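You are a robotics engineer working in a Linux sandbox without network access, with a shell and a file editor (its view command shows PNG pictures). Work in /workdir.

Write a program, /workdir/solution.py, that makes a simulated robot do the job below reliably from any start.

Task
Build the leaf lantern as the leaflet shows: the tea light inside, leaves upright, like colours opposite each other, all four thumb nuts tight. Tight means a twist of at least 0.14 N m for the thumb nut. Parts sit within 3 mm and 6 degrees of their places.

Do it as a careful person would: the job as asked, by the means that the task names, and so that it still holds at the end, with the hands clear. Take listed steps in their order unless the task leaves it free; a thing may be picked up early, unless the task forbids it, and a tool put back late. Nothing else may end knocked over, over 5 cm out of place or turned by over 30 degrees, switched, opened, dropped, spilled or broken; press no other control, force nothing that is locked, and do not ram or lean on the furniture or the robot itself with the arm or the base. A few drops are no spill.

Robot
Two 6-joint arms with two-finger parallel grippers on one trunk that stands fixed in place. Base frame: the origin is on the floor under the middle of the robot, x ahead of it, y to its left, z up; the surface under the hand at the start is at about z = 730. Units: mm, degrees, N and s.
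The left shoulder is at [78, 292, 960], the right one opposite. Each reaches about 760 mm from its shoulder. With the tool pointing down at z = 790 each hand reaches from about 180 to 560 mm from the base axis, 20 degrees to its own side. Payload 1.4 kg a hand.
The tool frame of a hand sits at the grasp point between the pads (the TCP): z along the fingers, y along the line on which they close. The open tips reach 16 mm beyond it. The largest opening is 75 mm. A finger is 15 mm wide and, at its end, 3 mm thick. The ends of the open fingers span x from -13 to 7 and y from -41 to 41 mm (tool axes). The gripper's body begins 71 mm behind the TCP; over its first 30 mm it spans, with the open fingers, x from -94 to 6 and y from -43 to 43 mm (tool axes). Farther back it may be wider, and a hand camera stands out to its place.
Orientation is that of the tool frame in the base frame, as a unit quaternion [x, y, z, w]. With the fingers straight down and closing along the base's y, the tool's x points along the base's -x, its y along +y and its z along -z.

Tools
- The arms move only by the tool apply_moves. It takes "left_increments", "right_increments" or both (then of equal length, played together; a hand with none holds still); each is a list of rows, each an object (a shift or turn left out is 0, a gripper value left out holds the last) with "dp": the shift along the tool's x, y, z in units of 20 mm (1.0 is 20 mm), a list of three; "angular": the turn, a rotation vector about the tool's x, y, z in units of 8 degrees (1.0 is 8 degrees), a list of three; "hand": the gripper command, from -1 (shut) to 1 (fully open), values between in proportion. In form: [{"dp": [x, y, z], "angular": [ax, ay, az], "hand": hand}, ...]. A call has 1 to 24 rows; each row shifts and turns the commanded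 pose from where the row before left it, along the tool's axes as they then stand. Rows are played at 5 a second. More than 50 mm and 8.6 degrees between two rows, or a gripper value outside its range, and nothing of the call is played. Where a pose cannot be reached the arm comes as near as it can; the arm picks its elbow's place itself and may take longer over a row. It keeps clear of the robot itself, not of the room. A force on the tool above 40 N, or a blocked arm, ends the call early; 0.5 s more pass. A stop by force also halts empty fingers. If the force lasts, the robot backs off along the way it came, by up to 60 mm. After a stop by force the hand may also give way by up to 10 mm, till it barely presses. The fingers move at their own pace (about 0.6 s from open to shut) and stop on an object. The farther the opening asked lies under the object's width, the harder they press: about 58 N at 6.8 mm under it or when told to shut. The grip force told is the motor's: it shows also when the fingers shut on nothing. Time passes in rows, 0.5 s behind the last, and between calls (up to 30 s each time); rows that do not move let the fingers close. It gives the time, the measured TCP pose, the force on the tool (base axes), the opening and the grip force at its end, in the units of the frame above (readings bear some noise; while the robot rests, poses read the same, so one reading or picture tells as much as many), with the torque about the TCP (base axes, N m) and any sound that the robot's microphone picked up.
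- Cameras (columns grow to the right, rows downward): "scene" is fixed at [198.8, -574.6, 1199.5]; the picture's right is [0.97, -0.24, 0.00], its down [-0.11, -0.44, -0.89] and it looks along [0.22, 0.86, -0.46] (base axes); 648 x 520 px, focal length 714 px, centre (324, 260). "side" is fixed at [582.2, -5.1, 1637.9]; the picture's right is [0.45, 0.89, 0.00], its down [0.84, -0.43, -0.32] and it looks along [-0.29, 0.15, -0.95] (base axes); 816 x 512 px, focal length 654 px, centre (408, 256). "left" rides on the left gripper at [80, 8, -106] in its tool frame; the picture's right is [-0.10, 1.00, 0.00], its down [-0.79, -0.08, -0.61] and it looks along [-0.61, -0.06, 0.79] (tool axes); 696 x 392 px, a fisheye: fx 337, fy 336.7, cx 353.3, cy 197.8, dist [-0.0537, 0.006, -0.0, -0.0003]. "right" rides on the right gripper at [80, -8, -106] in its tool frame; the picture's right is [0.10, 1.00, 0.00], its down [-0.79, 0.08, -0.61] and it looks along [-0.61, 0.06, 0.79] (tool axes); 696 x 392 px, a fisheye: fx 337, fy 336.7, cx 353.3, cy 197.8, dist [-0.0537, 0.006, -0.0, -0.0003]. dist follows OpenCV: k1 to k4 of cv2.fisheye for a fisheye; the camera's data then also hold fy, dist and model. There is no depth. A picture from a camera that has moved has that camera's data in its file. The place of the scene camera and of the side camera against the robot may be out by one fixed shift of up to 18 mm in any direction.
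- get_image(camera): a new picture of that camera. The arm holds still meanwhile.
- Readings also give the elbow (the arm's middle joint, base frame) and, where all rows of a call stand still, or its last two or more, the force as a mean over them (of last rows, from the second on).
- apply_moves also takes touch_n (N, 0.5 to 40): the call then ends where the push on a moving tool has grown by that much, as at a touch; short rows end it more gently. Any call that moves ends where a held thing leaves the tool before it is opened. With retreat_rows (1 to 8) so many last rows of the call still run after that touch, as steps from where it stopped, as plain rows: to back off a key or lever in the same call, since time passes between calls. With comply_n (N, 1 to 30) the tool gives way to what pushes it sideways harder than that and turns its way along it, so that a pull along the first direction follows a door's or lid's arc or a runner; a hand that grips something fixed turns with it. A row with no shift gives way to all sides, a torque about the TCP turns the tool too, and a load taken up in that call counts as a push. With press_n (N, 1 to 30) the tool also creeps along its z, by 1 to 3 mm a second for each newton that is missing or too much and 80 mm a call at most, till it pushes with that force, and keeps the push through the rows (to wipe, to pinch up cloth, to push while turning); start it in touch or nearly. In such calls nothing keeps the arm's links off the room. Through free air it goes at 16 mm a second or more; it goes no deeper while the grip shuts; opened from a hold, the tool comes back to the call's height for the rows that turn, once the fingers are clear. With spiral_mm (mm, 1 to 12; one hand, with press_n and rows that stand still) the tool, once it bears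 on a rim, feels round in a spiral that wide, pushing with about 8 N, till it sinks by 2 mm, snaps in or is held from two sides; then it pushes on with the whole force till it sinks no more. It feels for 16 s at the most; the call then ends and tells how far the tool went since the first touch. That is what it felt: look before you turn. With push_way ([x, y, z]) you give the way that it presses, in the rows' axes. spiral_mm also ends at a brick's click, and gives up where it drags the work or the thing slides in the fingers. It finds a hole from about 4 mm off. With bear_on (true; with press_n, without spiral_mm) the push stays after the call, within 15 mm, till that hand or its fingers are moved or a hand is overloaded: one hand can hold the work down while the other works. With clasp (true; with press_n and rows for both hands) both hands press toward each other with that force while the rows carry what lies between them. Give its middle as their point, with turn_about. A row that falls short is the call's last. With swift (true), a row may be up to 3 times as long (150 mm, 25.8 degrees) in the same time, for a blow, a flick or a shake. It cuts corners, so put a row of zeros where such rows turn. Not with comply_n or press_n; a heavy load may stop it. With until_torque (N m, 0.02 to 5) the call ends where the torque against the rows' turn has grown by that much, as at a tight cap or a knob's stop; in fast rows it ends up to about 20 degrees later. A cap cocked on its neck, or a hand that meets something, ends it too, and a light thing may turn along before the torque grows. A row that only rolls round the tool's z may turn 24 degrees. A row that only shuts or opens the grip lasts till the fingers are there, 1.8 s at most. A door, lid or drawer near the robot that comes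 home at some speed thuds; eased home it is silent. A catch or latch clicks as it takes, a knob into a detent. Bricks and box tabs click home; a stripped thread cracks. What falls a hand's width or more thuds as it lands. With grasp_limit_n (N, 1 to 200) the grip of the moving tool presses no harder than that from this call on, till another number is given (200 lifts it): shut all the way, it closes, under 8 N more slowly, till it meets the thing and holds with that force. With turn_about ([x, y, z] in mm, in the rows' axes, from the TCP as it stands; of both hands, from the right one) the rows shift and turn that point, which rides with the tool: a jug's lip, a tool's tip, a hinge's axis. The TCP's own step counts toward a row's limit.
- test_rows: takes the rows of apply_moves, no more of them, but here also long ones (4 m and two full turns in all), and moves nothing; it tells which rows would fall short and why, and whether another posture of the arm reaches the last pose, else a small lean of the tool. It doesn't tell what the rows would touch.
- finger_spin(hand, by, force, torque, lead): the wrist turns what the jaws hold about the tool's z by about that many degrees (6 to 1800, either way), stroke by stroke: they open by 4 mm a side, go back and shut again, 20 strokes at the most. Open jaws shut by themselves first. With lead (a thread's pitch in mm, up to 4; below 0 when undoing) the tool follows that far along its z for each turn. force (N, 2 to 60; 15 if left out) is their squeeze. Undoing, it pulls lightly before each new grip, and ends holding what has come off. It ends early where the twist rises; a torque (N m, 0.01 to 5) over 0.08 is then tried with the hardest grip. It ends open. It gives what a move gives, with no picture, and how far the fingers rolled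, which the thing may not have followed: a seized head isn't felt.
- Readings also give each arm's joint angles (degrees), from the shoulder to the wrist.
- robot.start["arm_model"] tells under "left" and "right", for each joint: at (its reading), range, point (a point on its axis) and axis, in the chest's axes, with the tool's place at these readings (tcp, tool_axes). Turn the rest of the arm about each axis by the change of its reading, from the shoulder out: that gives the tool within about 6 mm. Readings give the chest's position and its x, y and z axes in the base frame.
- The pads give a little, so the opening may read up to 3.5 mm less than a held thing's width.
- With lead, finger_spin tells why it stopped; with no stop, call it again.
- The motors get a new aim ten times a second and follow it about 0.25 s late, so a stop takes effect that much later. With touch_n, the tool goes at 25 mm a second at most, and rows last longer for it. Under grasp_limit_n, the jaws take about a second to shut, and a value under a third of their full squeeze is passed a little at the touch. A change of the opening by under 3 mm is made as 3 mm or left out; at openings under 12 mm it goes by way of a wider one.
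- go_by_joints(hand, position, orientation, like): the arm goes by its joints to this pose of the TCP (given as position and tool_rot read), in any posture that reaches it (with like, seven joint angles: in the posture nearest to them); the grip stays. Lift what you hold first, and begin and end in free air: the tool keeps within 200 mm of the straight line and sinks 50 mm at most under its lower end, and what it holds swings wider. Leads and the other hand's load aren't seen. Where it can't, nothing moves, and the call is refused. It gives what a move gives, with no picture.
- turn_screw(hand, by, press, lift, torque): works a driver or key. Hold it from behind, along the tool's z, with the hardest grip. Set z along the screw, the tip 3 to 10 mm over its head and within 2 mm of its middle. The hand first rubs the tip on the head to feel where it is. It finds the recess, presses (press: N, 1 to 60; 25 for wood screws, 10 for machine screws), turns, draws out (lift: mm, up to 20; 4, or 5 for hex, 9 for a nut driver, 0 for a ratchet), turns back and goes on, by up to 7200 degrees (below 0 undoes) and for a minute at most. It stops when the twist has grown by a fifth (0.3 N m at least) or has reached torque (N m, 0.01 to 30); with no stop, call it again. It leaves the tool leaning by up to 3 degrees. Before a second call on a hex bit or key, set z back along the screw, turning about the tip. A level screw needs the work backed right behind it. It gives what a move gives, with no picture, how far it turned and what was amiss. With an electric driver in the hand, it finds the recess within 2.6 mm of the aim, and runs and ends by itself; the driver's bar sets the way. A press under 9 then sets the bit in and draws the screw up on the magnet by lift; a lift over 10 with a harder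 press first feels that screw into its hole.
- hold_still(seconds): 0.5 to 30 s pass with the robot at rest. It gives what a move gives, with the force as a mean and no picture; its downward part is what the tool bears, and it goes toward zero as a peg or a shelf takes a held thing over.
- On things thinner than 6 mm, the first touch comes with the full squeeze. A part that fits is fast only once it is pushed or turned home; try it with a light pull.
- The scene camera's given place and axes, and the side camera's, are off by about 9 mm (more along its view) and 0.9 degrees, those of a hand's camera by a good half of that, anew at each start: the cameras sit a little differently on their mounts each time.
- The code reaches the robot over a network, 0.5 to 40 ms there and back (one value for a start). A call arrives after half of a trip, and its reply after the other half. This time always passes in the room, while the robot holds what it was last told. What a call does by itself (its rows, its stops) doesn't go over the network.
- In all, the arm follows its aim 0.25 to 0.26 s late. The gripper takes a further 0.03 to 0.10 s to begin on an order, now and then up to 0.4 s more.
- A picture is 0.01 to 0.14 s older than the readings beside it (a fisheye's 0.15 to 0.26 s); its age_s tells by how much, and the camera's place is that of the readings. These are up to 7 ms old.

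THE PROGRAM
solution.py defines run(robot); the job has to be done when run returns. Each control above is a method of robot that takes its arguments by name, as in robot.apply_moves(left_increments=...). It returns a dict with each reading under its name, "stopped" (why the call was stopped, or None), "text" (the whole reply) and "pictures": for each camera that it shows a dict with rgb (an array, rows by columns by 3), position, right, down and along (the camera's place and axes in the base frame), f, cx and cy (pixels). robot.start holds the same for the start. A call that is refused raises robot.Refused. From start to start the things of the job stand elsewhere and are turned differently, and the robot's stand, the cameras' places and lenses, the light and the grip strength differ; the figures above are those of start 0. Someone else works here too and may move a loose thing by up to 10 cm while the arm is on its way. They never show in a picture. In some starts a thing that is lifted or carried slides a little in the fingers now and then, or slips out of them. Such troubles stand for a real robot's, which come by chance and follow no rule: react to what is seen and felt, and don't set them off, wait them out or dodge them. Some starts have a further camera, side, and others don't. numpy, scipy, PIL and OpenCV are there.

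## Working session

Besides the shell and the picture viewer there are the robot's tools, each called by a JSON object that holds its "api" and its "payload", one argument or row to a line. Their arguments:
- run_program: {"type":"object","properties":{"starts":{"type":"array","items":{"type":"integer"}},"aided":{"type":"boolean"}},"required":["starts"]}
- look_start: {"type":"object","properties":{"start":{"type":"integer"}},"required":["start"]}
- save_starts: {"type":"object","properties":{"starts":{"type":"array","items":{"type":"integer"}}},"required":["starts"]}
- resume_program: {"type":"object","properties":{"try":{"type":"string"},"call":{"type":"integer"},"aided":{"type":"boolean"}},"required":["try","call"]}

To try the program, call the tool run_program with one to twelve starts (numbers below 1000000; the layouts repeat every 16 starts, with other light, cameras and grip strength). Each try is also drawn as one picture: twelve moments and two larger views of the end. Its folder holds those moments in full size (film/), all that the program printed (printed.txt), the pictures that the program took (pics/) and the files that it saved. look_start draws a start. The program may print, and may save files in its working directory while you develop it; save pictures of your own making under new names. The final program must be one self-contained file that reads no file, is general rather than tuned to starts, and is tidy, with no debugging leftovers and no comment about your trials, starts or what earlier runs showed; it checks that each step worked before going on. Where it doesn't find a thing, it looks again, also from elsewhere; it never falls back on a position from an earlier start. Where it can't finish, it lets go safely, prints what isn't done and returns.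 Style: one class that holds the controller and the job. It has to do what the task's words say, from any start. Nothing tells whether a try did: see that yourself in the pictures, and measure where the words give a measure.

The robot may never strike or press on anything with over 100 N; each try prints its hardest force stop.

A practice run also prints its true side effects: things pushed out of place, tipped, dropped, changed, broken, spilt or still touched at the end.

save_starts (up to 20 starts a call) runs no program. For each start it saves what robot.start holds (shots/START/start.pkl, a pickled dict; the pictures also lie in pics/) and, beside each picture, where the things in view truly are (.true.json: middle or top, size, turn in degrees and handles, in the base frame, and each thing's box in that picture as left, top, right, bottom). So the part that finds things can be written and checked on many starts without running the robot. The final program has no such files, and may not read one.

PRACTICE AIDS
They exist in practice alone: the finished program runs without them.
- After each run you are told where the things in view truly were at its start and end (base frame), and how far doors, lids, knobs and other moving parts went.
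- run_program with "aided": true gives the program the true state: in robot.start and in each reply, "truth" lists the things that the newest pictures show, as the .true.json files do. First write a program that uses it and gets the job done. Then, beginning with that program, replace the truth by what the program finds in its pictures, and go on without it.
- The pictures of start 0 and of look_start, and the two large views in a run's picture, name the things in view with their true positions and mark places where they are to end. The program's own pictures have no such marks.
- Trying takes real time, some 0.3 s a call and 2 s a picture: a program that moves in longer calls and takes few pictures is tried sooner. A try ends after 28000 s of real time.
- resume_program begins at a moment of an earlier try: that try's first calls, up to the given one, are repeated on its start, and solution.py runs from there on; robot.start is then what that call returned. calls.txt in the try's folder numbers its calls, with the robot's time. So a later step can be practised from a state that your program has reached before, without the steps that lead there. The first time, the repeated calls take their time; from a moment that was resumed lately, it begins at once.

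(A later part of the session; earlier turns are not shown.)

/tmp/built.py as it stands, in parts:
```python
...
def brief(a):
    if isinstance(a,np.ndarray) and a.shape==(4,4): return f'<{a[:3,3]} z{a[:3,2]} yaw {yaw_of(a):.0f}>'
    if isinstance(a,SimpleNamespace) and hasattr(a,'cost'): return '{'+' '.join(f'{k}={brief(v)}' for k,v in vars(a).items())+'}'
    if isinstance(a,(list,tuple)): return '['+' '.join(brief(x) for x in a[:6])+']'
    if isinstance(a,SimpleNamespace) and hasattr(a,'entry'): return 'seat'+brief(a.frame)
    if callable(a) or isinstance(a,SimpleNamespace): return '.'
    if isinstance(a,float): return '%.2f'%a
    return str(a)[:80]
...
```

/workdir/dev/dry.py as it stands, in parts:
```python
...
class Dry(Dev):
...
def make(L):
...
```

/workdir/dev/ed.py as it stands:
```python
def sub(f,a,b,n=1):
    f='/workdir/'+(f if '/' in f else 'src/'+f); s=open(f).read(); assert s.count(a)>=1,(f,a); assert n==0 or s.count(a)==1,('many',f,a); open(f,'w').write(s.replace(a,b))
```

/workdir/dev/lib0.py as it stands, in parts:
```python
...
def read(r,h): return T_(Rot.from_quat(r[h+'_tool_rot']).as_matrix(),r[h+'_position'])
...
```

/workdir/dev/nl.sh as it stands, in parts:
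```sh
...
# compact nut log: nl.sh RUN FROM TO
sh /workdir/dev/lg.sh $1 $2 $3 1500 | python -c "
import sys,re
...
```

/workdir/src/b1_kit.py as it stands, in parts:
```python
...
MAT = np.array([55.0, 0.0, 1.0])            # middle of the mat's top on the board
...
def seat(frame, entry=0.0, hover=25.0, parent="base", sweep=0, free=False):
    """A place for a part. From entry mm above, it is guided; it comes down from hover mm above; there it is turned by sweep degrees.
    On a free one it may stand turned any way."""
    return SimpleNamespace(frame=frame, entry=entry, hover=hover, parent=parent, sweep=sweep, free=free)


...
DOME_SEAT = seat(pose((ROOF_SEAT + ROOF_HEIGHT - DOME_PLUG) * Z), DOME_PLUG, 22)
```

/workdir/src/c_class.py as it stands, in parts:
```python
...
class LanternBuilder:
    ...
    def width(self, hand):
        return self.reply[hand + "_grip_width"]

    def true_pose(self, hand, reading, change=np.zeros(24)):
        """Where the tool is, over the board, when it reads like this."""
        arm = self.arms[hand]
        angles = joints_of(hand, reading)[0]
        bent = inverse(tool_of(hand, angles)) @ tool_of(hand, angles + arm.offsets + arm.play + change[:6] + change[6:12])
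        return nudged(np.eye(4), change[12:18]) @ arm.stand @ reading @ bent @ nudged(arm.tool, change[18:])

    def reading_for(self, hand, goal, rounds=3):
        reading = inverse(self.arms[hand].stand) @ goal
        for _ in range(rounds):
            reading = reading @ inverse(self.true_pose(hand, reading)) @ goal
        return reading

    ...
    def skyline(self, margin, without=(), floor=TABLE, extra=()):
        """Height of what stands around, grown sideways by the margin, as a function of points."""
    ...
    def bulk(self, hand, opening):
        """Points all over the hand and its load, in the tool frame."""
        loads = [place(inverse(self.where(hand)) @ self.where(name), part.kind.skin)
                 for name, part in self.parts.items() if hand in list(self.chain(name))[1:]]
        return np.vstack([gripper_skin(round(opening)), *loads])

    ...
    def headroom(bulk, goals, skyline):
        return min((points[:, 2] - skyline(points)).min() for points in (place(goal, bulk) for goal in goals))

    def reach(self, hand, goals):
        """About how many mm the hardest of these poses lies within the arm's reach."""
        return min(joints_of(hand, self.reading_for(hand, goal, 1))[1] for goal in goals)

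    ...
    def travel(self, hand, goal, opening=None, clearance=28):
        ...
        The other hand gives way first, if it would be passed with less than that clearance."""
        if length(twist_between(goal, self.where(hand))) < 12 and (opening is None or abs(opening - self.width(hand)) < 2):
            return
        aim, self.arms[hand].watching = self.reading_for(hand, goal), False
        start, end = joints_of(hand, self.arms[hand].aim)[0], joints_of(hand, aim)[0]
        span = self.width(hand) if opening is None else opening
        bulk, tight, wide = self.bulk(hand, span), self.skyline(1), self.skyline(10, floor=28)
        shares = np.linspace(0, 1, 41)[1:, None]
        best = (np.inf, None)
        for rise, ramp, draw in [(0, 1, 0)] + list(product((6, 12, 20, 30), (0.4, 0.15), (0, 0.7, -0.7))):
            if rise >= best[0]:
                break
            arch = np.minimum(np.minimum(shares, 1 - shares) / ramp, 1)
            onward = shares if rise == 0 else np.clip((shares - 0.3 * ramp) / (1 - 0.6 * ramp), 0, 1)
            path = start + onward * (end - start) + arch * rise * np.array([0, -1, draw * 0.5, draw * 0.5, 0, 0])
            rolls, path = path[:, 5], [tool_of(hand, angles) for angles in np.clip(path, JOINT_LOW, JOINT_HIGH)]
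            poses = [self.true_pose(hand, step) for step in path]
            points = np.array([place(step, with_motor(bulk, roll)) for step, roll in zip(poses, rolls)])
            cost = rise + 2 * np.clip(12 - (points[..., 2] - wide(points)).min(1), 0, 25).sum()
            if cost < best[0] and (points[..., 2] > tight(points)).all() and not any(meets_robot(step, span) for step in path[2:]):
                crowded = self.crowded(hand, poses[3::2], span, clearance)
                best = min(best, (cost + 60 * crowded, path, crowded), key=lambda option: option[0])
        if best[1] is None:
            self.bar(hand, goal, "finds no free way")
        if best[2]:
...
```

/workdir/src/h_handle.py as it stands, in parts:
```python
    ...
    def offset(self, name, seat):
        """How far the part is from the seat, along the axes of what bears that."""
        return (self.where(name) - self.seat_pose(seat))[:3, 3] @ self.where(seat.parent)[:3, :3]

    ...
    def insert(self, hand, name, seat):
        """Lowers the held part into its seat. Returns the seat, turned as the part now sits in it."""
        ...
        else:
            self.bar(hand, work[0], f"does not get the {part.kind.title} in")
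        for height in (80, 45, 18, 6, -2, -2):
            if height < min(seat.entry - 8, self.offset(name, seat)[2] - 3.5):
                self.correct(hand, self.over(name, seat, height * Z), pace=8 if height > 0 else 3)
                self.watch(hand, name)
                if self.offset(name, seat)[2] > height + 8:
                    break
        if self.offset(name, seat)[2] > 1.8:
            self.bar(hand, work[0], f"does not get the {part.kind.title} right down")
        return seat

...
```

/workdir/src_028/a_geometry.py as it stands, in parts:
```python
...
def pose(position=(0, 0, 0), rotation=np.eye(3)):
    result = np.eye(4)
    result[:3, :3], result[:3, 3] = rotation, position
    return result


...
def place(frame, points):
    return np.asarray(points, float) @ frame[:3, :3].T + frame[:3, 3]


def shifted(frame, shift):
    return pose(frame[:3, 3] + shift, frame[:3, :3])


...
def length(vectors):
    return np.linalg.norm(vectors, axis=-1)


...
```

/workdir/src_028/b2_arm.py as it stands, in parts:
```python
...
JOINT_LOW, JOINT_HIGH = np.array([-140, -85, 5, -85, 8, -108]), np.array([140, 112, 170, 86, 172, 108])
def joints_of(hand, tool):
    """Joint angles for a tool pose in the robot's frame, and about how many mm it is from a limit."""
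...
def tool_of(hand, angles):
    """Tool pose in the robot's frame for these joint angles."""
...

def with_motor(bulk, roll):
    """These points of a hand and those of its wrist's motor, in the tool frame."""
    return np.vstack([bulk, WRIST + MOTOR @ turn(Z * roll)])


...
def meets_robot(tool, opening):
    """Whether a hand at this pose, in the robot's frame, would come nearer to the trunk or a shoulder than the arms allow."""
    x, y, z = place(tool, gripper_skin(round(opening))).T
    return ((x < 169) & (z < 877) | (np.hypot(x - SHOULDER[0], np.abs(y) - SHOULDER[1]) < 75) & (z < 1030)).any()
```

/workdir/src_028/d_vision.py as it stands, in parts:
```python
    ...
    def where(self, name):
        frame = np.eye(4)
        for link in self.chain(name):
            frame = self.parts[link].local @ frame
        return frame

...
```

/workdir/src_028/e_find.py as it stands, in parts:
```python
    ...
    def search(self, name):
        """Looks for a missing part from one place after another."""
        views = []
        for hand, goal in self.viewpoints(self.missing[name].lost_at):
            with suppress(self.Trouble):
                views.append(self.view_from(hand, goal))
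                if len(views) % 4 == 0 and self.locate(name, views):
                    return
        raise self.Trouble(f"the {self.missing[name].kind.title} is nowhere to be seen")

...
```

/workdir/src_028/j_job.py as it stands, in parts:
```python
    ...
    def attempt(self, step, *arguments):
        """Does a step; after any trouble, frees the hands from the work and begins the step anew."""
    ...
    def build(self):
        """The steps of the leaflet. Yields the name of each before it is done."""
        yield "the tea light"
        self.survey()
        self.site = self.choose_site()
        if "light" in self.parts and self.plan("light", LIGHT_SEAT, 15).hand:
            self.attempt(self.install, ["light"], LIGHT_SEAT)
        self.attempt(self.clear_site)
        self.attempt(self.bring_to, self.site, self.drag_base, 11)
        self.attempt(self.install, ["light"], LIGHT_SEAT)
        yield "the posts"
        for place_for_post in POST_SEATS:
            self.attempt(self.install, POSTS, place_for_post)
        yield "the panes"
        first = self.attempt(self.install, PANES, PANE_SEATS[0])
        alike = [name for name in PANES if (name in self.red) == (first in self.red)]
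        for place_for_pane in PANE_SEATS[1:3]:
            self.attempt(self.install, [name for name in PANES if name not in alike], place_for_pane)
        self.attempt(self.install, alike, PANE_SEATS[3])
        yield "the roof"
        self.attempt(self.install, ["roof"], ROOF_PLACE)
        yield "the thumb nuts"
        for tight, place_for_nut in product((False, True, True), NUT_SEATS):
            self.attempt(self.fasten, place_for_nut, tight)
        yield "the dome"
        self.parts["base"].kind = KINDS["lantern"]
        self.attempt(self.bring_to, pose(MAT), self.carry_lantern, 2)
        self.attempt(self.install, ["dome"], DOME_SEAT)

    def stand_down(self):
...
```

```bash
cd /workdir; cat > /tmp/e.py <<'E'
import sys; sys.path.insert(0,'/workdir/dev')
from ed import sub
sub('h_handle.py','''        if self.offset(name, seat)[2] > 1.8:
''','''        if self.offset(name, seat)[2] > (1.8 if seat.parent else 3.5) or seat.entry and length(self.offset(name, seat)[:2]) > 5:
''')
sub('j_job.py','''        self.attempt(self.bring_to, pose(MAT), self.carry_lantern, 2)
        self.attempt(self.install, ["dome"], DOME_SEAT)
''','''        with suppress(self.Trouble):
            self.attempt(self.bring_to, pose(MAT), self.carry_lantern, 2)
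        self.attempt(self.install, ["dome"], DOME_SEAT)
''')
sub('c_class.py','''        for rise, ramp, draw in [(0, 1, 0)] + list(product((6, 12, 20, 30), (0.4, 0.15), (0, 0.7, -0.7))):''','''        for rise, (ramp, wait), draw in [(0, (1, 0), 0)] + list(product((6, 12, 20, 30), ((0.4, 0.12), (0.15, 0.045), (0.25, 0.25)), (0, 0.7, -0.7))):''')
sub('c_class.py','''            onward = shares if rise == 0 else np.clip((shares - 0.3 * ramp) / (1 - 0.6 * ramp), 0, 1)
''','''            onward = np.clip((shares - wait) / (1 - 2 * wait), 0, 1)
''')
E
python /tmp/e.py; sh dev/mk.sh dev/x8.py; cd dev; cat dry.py | head -50; time python dry.py 6 2>&1 | tail -5 | cut -c1-900
```

```text
"""kinematic dry run of the planners: dry.py layout..."""
from rp import *
import json
class Fake:
    def __init__(s,start): s.start=start; s.n=0
def truth_of(L):
    T={}
    for f in glob.glob(f'/workdir/shots/{L}/pics/*.true.json'):
        d=json.load(open(f))
        for t in (d if isinstance(d,list) else d['things']): T[(t['name'],tuple(t['centre']))]=t
    return list(T.values())
class Dry(Dev):
    def keep(s,*a,**k): pass
    def mark(s,t=''): pass
    def survey(s): pass
    def run_rows(s,hand,aims,opening=None,**k):
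        A=s.arms[hand]; r=dict(s.reply)
        for a in aims:
            m=joints_of(hand,a)[1]
            if m<0: print('   REACH',hand,'%.0f'%m,brief(a))
        if aims: A.aim=aims[-1]; r[hand+'_position']=A.aim[:3,3]; r[hand+'_tool_rot']=Rotation.from_matrix(A.aim[:3,:3]).as_quat()
        if opening is not None: r[hand+'_grip_width']=opening
        r[hand+'_torque']=[0,0,.3 if 'swing' in k and k['swing']==12.4 and len(aims)<4 else 0]
        s.note(r)
    def close_on(s,hand,name,*a): s.set_opening(hand,s.parts[name].kind.width)
    def watch(s,hand,name,*a,**k):
        if name in NUTS and s.parts[name].parent=='base': s.parts[name].local=pose([*s.parts[name].local[:2,3],NUT_DOWN])
        return True
    def pick(s,hand,name,grip):
        s.out.append(f"{name}:{hand[0]}{lean_of(grip@np.diag([-1,1,-1,1])):.0f}"+(f"r{np.degrees(grip[2,1]):.0f}" if abs(grip[2,1])>.01 else '')); super().pick(hand,name,grip)
    def set_aside(s,*a): s.out.append('ASIDE'); super().set_aside(*a)
    def lookout(s,*a):
        r=super().lookout(*a)
        if r is None: s.out.append('(blind)')
        return r
    def plan_strokes(s,n,p):
        r=super().plan_strokes(n,p); s.out.append(f"[{r.hand[0]}{r.first-r.last:.0f} "+('NOPIN' if r.pin is None else f"pin{lean_of(r.pin@np.diag([-1,1,-1,1])):.0f}")+f" c{r.cost:.0f}]"); return r
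    def stroke(s,plan,*a):
        super().stroke(plan,*a); return .4*(s.turned[plan.name]>5.7)
    def take_nut(s,plan,look=True): s.go(plan.hand,s.on_nut(plan,plan.first))
    def drag_base(s,site): s.out.append('drag'); super().drag_base(site)
    def choose_site(s):
        r=super().choose_site(); s.out.append(f"site{place(inverse(s.where('platform')),r[:3,3])[:2].round()} board{r[:2,3].round()}"); return r
    def attempt(s,step,*a):
        try: return step(*a)
        except s.Trouble as e: s.out.append('TROUBLE '+str(e)); raise
def make(L):
    st=pickle.load(open(f'/workdir/shots/{L}/start.pkl','rb')); s=Dry(Fake(st)); s.out=[]; tr=truth_of(L)
    o=np.array([*{0:(350,122),7:(350,122),1:(450,-28),2:(450,-28),3:(400,22),4:(400,-28),13:(400,-28),5:(500,22),6:(350,-28),8:(450,22),9:(400,72),10:(450,122),11:(500,-78),12:(500,-28),15:(500,-28),14:(350,22)}[int(L)%16],739.])
    for h in HANDS:
6 [350. -28.] 22s site[405. -28.] board[55.  0.] ASIDE light:r30 light:r25 TROUBLE the right hand finds no free way
real	0m23.028s
user	0m24.496s
sys	0m0.526s
```

```bash
cd /workdir/dev; sed -n 50,80p dry.py; cat > t7.py <<'E'
from dry import *
s=make(6)
tv=Dry.travel
def travel(s,hand,goal,opening=None,clearance=28):
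    try: tv(s,hand,goal,opening,clearance)
    except s.Trouble:
        print('from',brief(s.where(hand)),s.arms[hand].angles.round(),'to',brief(goal),joints_of(hand,s.reading_for(hand,goal))[0].round(),opening)
        b=with_motor(s.bulk(hand,s.width(hand)),s.arms[hand].angles[5])
        print([round(s.headroom(b,[s.where(hand)],s.skyline(m))) for m in (1,10)],[round(s.reach(hand,[shifted(s.where(hand),h*Z)])) for h in range(0,120,20)],[meets_robot(s.reading_for(hand,shifted(s.where(hand),h*Z)),52) for h in range(0,120,20)],meets_robot(s.reading_for(hand,goal),52))
        raise
Dry.travel=travel
try:
    for x in s.build(): pass
except s.Trouble as e: print(e)
E
python t7.py 2>&1 | tail
```

```text
    for h in HANDS:
        s.arms[h].mount=inverse(s.reading(h))@camera_pose(st['pictures'][h]); s.run_rows(h,[mirrored(h,*REST)],75)
    s.lay_out(pose(o)); k=0; s.red={'pane0','pane3'}
    for t in tr:
        p=np.r_[(t['centre']-o)[:2],0]; n={'battery tea light':'light','lantern dome':'dome','lantern roof':'roof','thumb nut':f'nut{k}'}.get(t['name'])
        k+=t['name']=='thumb nut'
        if n: s.parts[n]=s.missing.pop(n); s.parts[n].local=upright(p,t['yaw']); s.parts[n].slack=FLAT
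    for n in list(s.missing):
        s.out.append('guess '+n); s.parts[n]=s.missing.pop(n); s.parts[n].local=upright([-110,-130+40*len(s.missing),0]); s.parts[n].slack=FLAT
    return s,o
if __name__=='__main__':
    for L in sys.argv[1:]:
        s,o=make(L); t=time.time()
        try: list(s.build())
        except s.Trouble: pass
        print(L,o[:2],'%.0fs'%(time.time()-t),*s.out,flush=True)
             ^^^^^^^
AttributeError: 'tuple' object has no attribute 'build'

During handling of the above exception, another exception occurred:

Traceback (most recent call last):
  File "/workdir/dev/t7.py", line 14, in <module>
    except s.Trouble as e: print(e)
           ^^^^^^^^^
AttributeError: 'tuple' object has no attribute 'Trouble'
```

```bash
cd /workdir/dev; sed -i 's/^s=make(6)/s,_=make(6)/' t7.py; python t7.py 2>&1 | tail
```

```text
from <[-109.76   52.39   60.61] z[-0.42  0.27 -0.87] yaw 147> [ 43.  42. 101.  45.  61.  73.] to <[-113.61   51.49   67.67] z[ 0.13  0.4  -0.91] yaw -108> [ 60.  21. 123.  11.  85. -10.] 52
[41, 27] [138, 138, 136, 121, 106, 90] [np.False_, np.False_, np.False_, np.False_, np.False_, np.False_] False
the right hand finds no free way
```

```bash
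cd /workdir/dev; cat >> t7.py <<'E'
hand='right'; goal=s.barred[-1][1]; aim=s.reading_for(hand,goal)
start, end = joints_of(hand, s.arms[hand].aim)[0], joints_of(hand, aim)[0]
bulk,tight=s.bulk(hand,52),s.skyline(1); shares = np.linspace(0, 1, 41)[1:, None]
for rise,(ramp,wait),draw in [(0,(1,0),0),(6,(.25,.25),0),(20,(.25,.25),0),(20,(.25,.25),.7),(20,(.25,.25),-.7)]:
    arch = np.minimum(np.minimum(shares, 1 - shares) / ramp, 1); onward = np.clip((shares - wait) / (1 - 2 * wait), 0, 1)
    path = start + onward * (end - start) + arch * rise * np.array([0, -1, draw * 0.5, draw * 0.5, 0, 0])
    rolls, path = path[:, 5], [tool_of(hand, angles) for angles in np.clip(path, JOINT_LOW, JOINT_HIGH)]
    poses = [s.true_pose(hand, step) for step in path]
    P = np.array([place(step, with_motor(bulk, roll)) for step, roll in zip(poses, rolls)]); h=P[...,2]-tight(P)
    print(rise,draw,h.min(1).round()[::3],''.join('01'[int(meets_robot(p,52))] for p in path)); i=h.min(1).argmin(); print(P[i,h[i].argmin()],h[i].argmin(),len(bulk))
E
python t7.py 2>&1 | tail -10
```

```text
0 0 [ 42. -55. -21.  33.  31.  22.  14.   5.   0.  -3.  -6. -10.  44.  50.] 0000000000000000001111111111111111111110
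[ 2.14 49.28 65.26] 265 6875
6 0 [ 45. -35. -34. -21.  -7.  49.  40.  27.  20.  79.  83.  72.  61.  50.] 0000000000000000000000000011000000000000
[ 4.14 46.71 83.9 ] 487 6875
20 0 [ 44.  -7.  37.  80. 104. 121. 100.  89.  79. 170. 165. 125.  87.  50.] 0000000000000000000000000000000000000000
[ 5.85 48.28 91.11] 487 6875
20 0.7 [ 52.  81.  96. 108. 113. 107.  89.  68.  52.  47.  46.  96.  74.  50.] 0000000000000000000000000000000000011100
[-194.31  -95.06  166.43] 6874 6875
20 -0.7 [-46.  29.  80. 130. 107. 117. 147. 204. 220. 209. 199. 157. 101.  50.] 0000000000000000000000000000000000000000
[ 5.16 46.4  79.97] 480 6875
```

```bash
cd /workdir; cat > /tmp/e.py <<'E'
import sys; sys.path.insert(0,'/workdir/dev')
from ed import sub
s=open('/workdir/src/c_class.py').read()
a=s.index('        shares = np.linspace(0, 1, 41)'); b=s.index('            poses = [self.true_pose(hand, step) for step in path]')
s=s[:a]+'''        best = (np.inf, None)
        for rise, angles in arcs(hand, start, end):
            if rise >= best[0]:
                break
            rolls, path = angles[:, 5], [tool_of(hand, step) for step in angles]
'''+s[b:]
open('/workdir/src/c_class.py','w').write(s)
sub('b2_arm.py','''def with_motor(''','''def arcs(hand, start, end):
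    """Ways from one posture to another, as rows of joint angles, each with how high it arches; the flattest first."""
    shares = np.linspace(0, 1, 41)[1:, None]
    yield 0, start + shares * (end - start)
    for rise, (ramp, wait) in product((6, 12, 20, 30), ((0.4, 0.12), (0.15, 0.045), (0.25, 0.25))):
        level = start + np.clip((shares - wait) / (1 - 2 * wait), 0, 1) * (end - start)
        arch = rise * np.minimum(np.minimum(shares, 1 - shares) / ramp, 1)
        for draw in (0, 0.35, -0.35):
            yield rise, np.clip(level + arch * [0, -1, draw, draw, 0, 0], JOINT_LOW, JOINT_HIGH)
        raised = [joints_of(hand, shifted(tool_of(hand, angles), 5 * height * Z)) for angles, height in zip(level, arch)]
        if min(margin for _, margin in raised) > 3:
            yield rise, np.array([angles for angles, _ in raised])


def with_motor(''')
E
python /tmp/e.py; sh dev/mk.sh dev/x8.py; cd dev; (python dry.py 6 0 12 5 > /tmp/d1.txt 2>&1 &  python dry.py 14 11 9 2 > /tmp/d2.txt 2>&1; wait); cat /tmp/d1.txt /tmp/d2.txt | cut -c1-420
```

```text
6 [350. -28.] 67s site[405. -28.] board[55.  0.] ASIDE light:r30 light:r25 (blind) post0:r20 post3:l20 post2:l20 post1:l20 pane0:r25 pane1:r20 pane2:r15 pane3:r15 roof:l20 nut1:r10 [r180 NOPIN c51] nut3:r10 [l180 NOPIN c50] nut0:l40 [l135 NOPIN c54] nut2:r0 [r180 NOPIN c50] [r90 pin40 c26] [l135 pin40 c25] [l90 pin40 c27] [r180 pin40 c23] [r90 pin40 c26] [l135 pin40 c25] [l90 pin40 c27] [r180 pin40 c23] dome:r10
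0 [350. 122.] 72s site[395.  20.] board[  45. -102.] drag ASIDE light:r0 light:r25 post3:l30 post1:l20 post0:l20 post2:l20 pane0:r30 pane1:l20 pane2:r15 pane3:r15 roof:l20 nut0:r10 [r180 NOPIN c52] nut2:l10 [l180 NOPIN c50] nut3:l40 [l180 NOPIN c51] nut1:r15 [r180 NOPIN c50] [r90 pin40 c25] [l180 pin40 c22] [l90 pin40 c25] [r135 pin40 c23] [r90 pin40 c25] [l180 pin40 c22] [l90 pin40 c25] [r135 pin40 c23] base:l20 dom
12 [500. -28.] 69s site[415. -40.] board[-85. -12.] light:r30 ASIDE nut0:l10 ASIDE nut1:l10 ASIDE nut2:l10 ASIDE nut3:r10 drag post3:l45 post2:l25 post1:l25 post0:l20 pane0:r25 pane1:r20 pane2:r12r-7 pane3:r20r-17 roof:l30 nut3:r10 [r180 NOPIN c51] nut2:l10 [l180 NOPIN c51] nut1:l20 [l135 NOPIN c56] (blind) nut0:r10 [r180 NOPIN c50] [r90 pin40 c26] [l135 pin40 c26] [l90 pin40 c27] [r135 pin40 c24] [r90 pin40 c26] [l1
5 [500.  22.] 68s site[415. -40.] board[-85. -62.] ASIDE nut1:r10 ASIDE nut2:l10 ASIDE nut3:l10 ASIDE dome:r10 drag light:r25 post2:l45 post3:l25 post1:l25 post0:l20 pane0:r25 pane1:r20 pane2:r30 pane3:r21r-19 roof:l20 (blind) nut2:r10 [r180 NOPIN c51] nut3:l10 [l180 NOPIN c51] nut0:l20 [l135 NOPIN c56] (blind) nut1:r0 [r180 NOPIN c50] [r90 pin40 c26] [l135 pin40 c26] [l90 pin40 c27] [r135 pin40 c24] [r90 pin40 c26] 
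14 [350.  22.] 64s site[395. -40.] board[ 45. -62.] light:l25 ASIDE nut1:l10 drag (blind) post0:r25 post2:l20 post3:l20 post1:l20 pane0:r20 pane1:r15 pane2:r15 pane3:r15 roof:l20 nut2:r10 [r180 NOPIN c50] nut0:l10 [l180 NOPIN c51] nut1:l20 [l135 NOPIN c55] nut3:r15 [r180 NOPIN c50] [r90 pin40 c26] [l135 pin40 c25] [l90 pin40 c27] [r180 pin40 c24] [r90 pin40 c26] [l135 pin40 c25] [l90 pin40 c27] [r180 pin40 c24] base:
11 [500. -78.] 64s site[415. -40.] board[-85.  38.] light:r25 ASIDE nut0:l30 ASIDE nut1:r10 ASIDE nut3:r10 drag post0:r30 post3:l25 post2:l25 post1:l20 pane1:r25 pane0:r20 pane3:r20r17 pane2:r12r7 roof:l30 nut2:r10 [r180 NOPIN c51] nut0:l10 [l180 NOPIN c51] nut3:r20 [l135 NOPIN c56] nut1:r10 [r180 NOPIN c50] [r90 pin40 c26] [l135 pin40 c26] [l90 pin40 c27] [r135 pin40 c24] [r90 pin40 c26] [l135 pin40 c26] [l90 pin40 
9 [400.  72.] 63s site[415. -40.] board[  15. -112.] light:l30 ASIDE nut1:r10 drag post2:l45 post1:l25 post0:l25 post3:l20 pane0:r25 pane1:r20 pane2:r15 pane3:r15 roof:l20 nut1:r10 [r180 NOPIN c51] nut2:l10 [l180 NOPIN c51] nut0:l20 [l135 NOPIN c56] (blind) nut3:r10 [r180 NOPIN c50] [r90 pin40 c26] [l135 pin40 c26] [l90 pin40 c27] [r135 pin40 c24] [r90 pin40 c26] [l135 pin40 c26] [l90 pin40 c27] [r135 pin40 c24] base
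2 [450. -28.] 69s site[375. -40.] board[-75. -12.] light:r25 ASIDE nut1:l10 ASIDE nut2:r10 ASIDE nut3:r10 drag post3:l40 post2:l20 post1:l20 post0:l20 pane0:r15 pane1:r15 pane2:r15 pane3:r15 roof:l20 nut2:r10 [r180 NOPIN c50] nut0:l10 [l180 NOPIN c51] nut1:l10 [l180 NOPIN c52] nut3:r0 [r180 NOPIN c50] [r90 pin40 c26] [l180 pin40 c25] [l90 pin40 c26] [r180 pin40 c23] [r90 pin40 c26] [l180 pin40 c25] [l90 pin40 c26] [r
```

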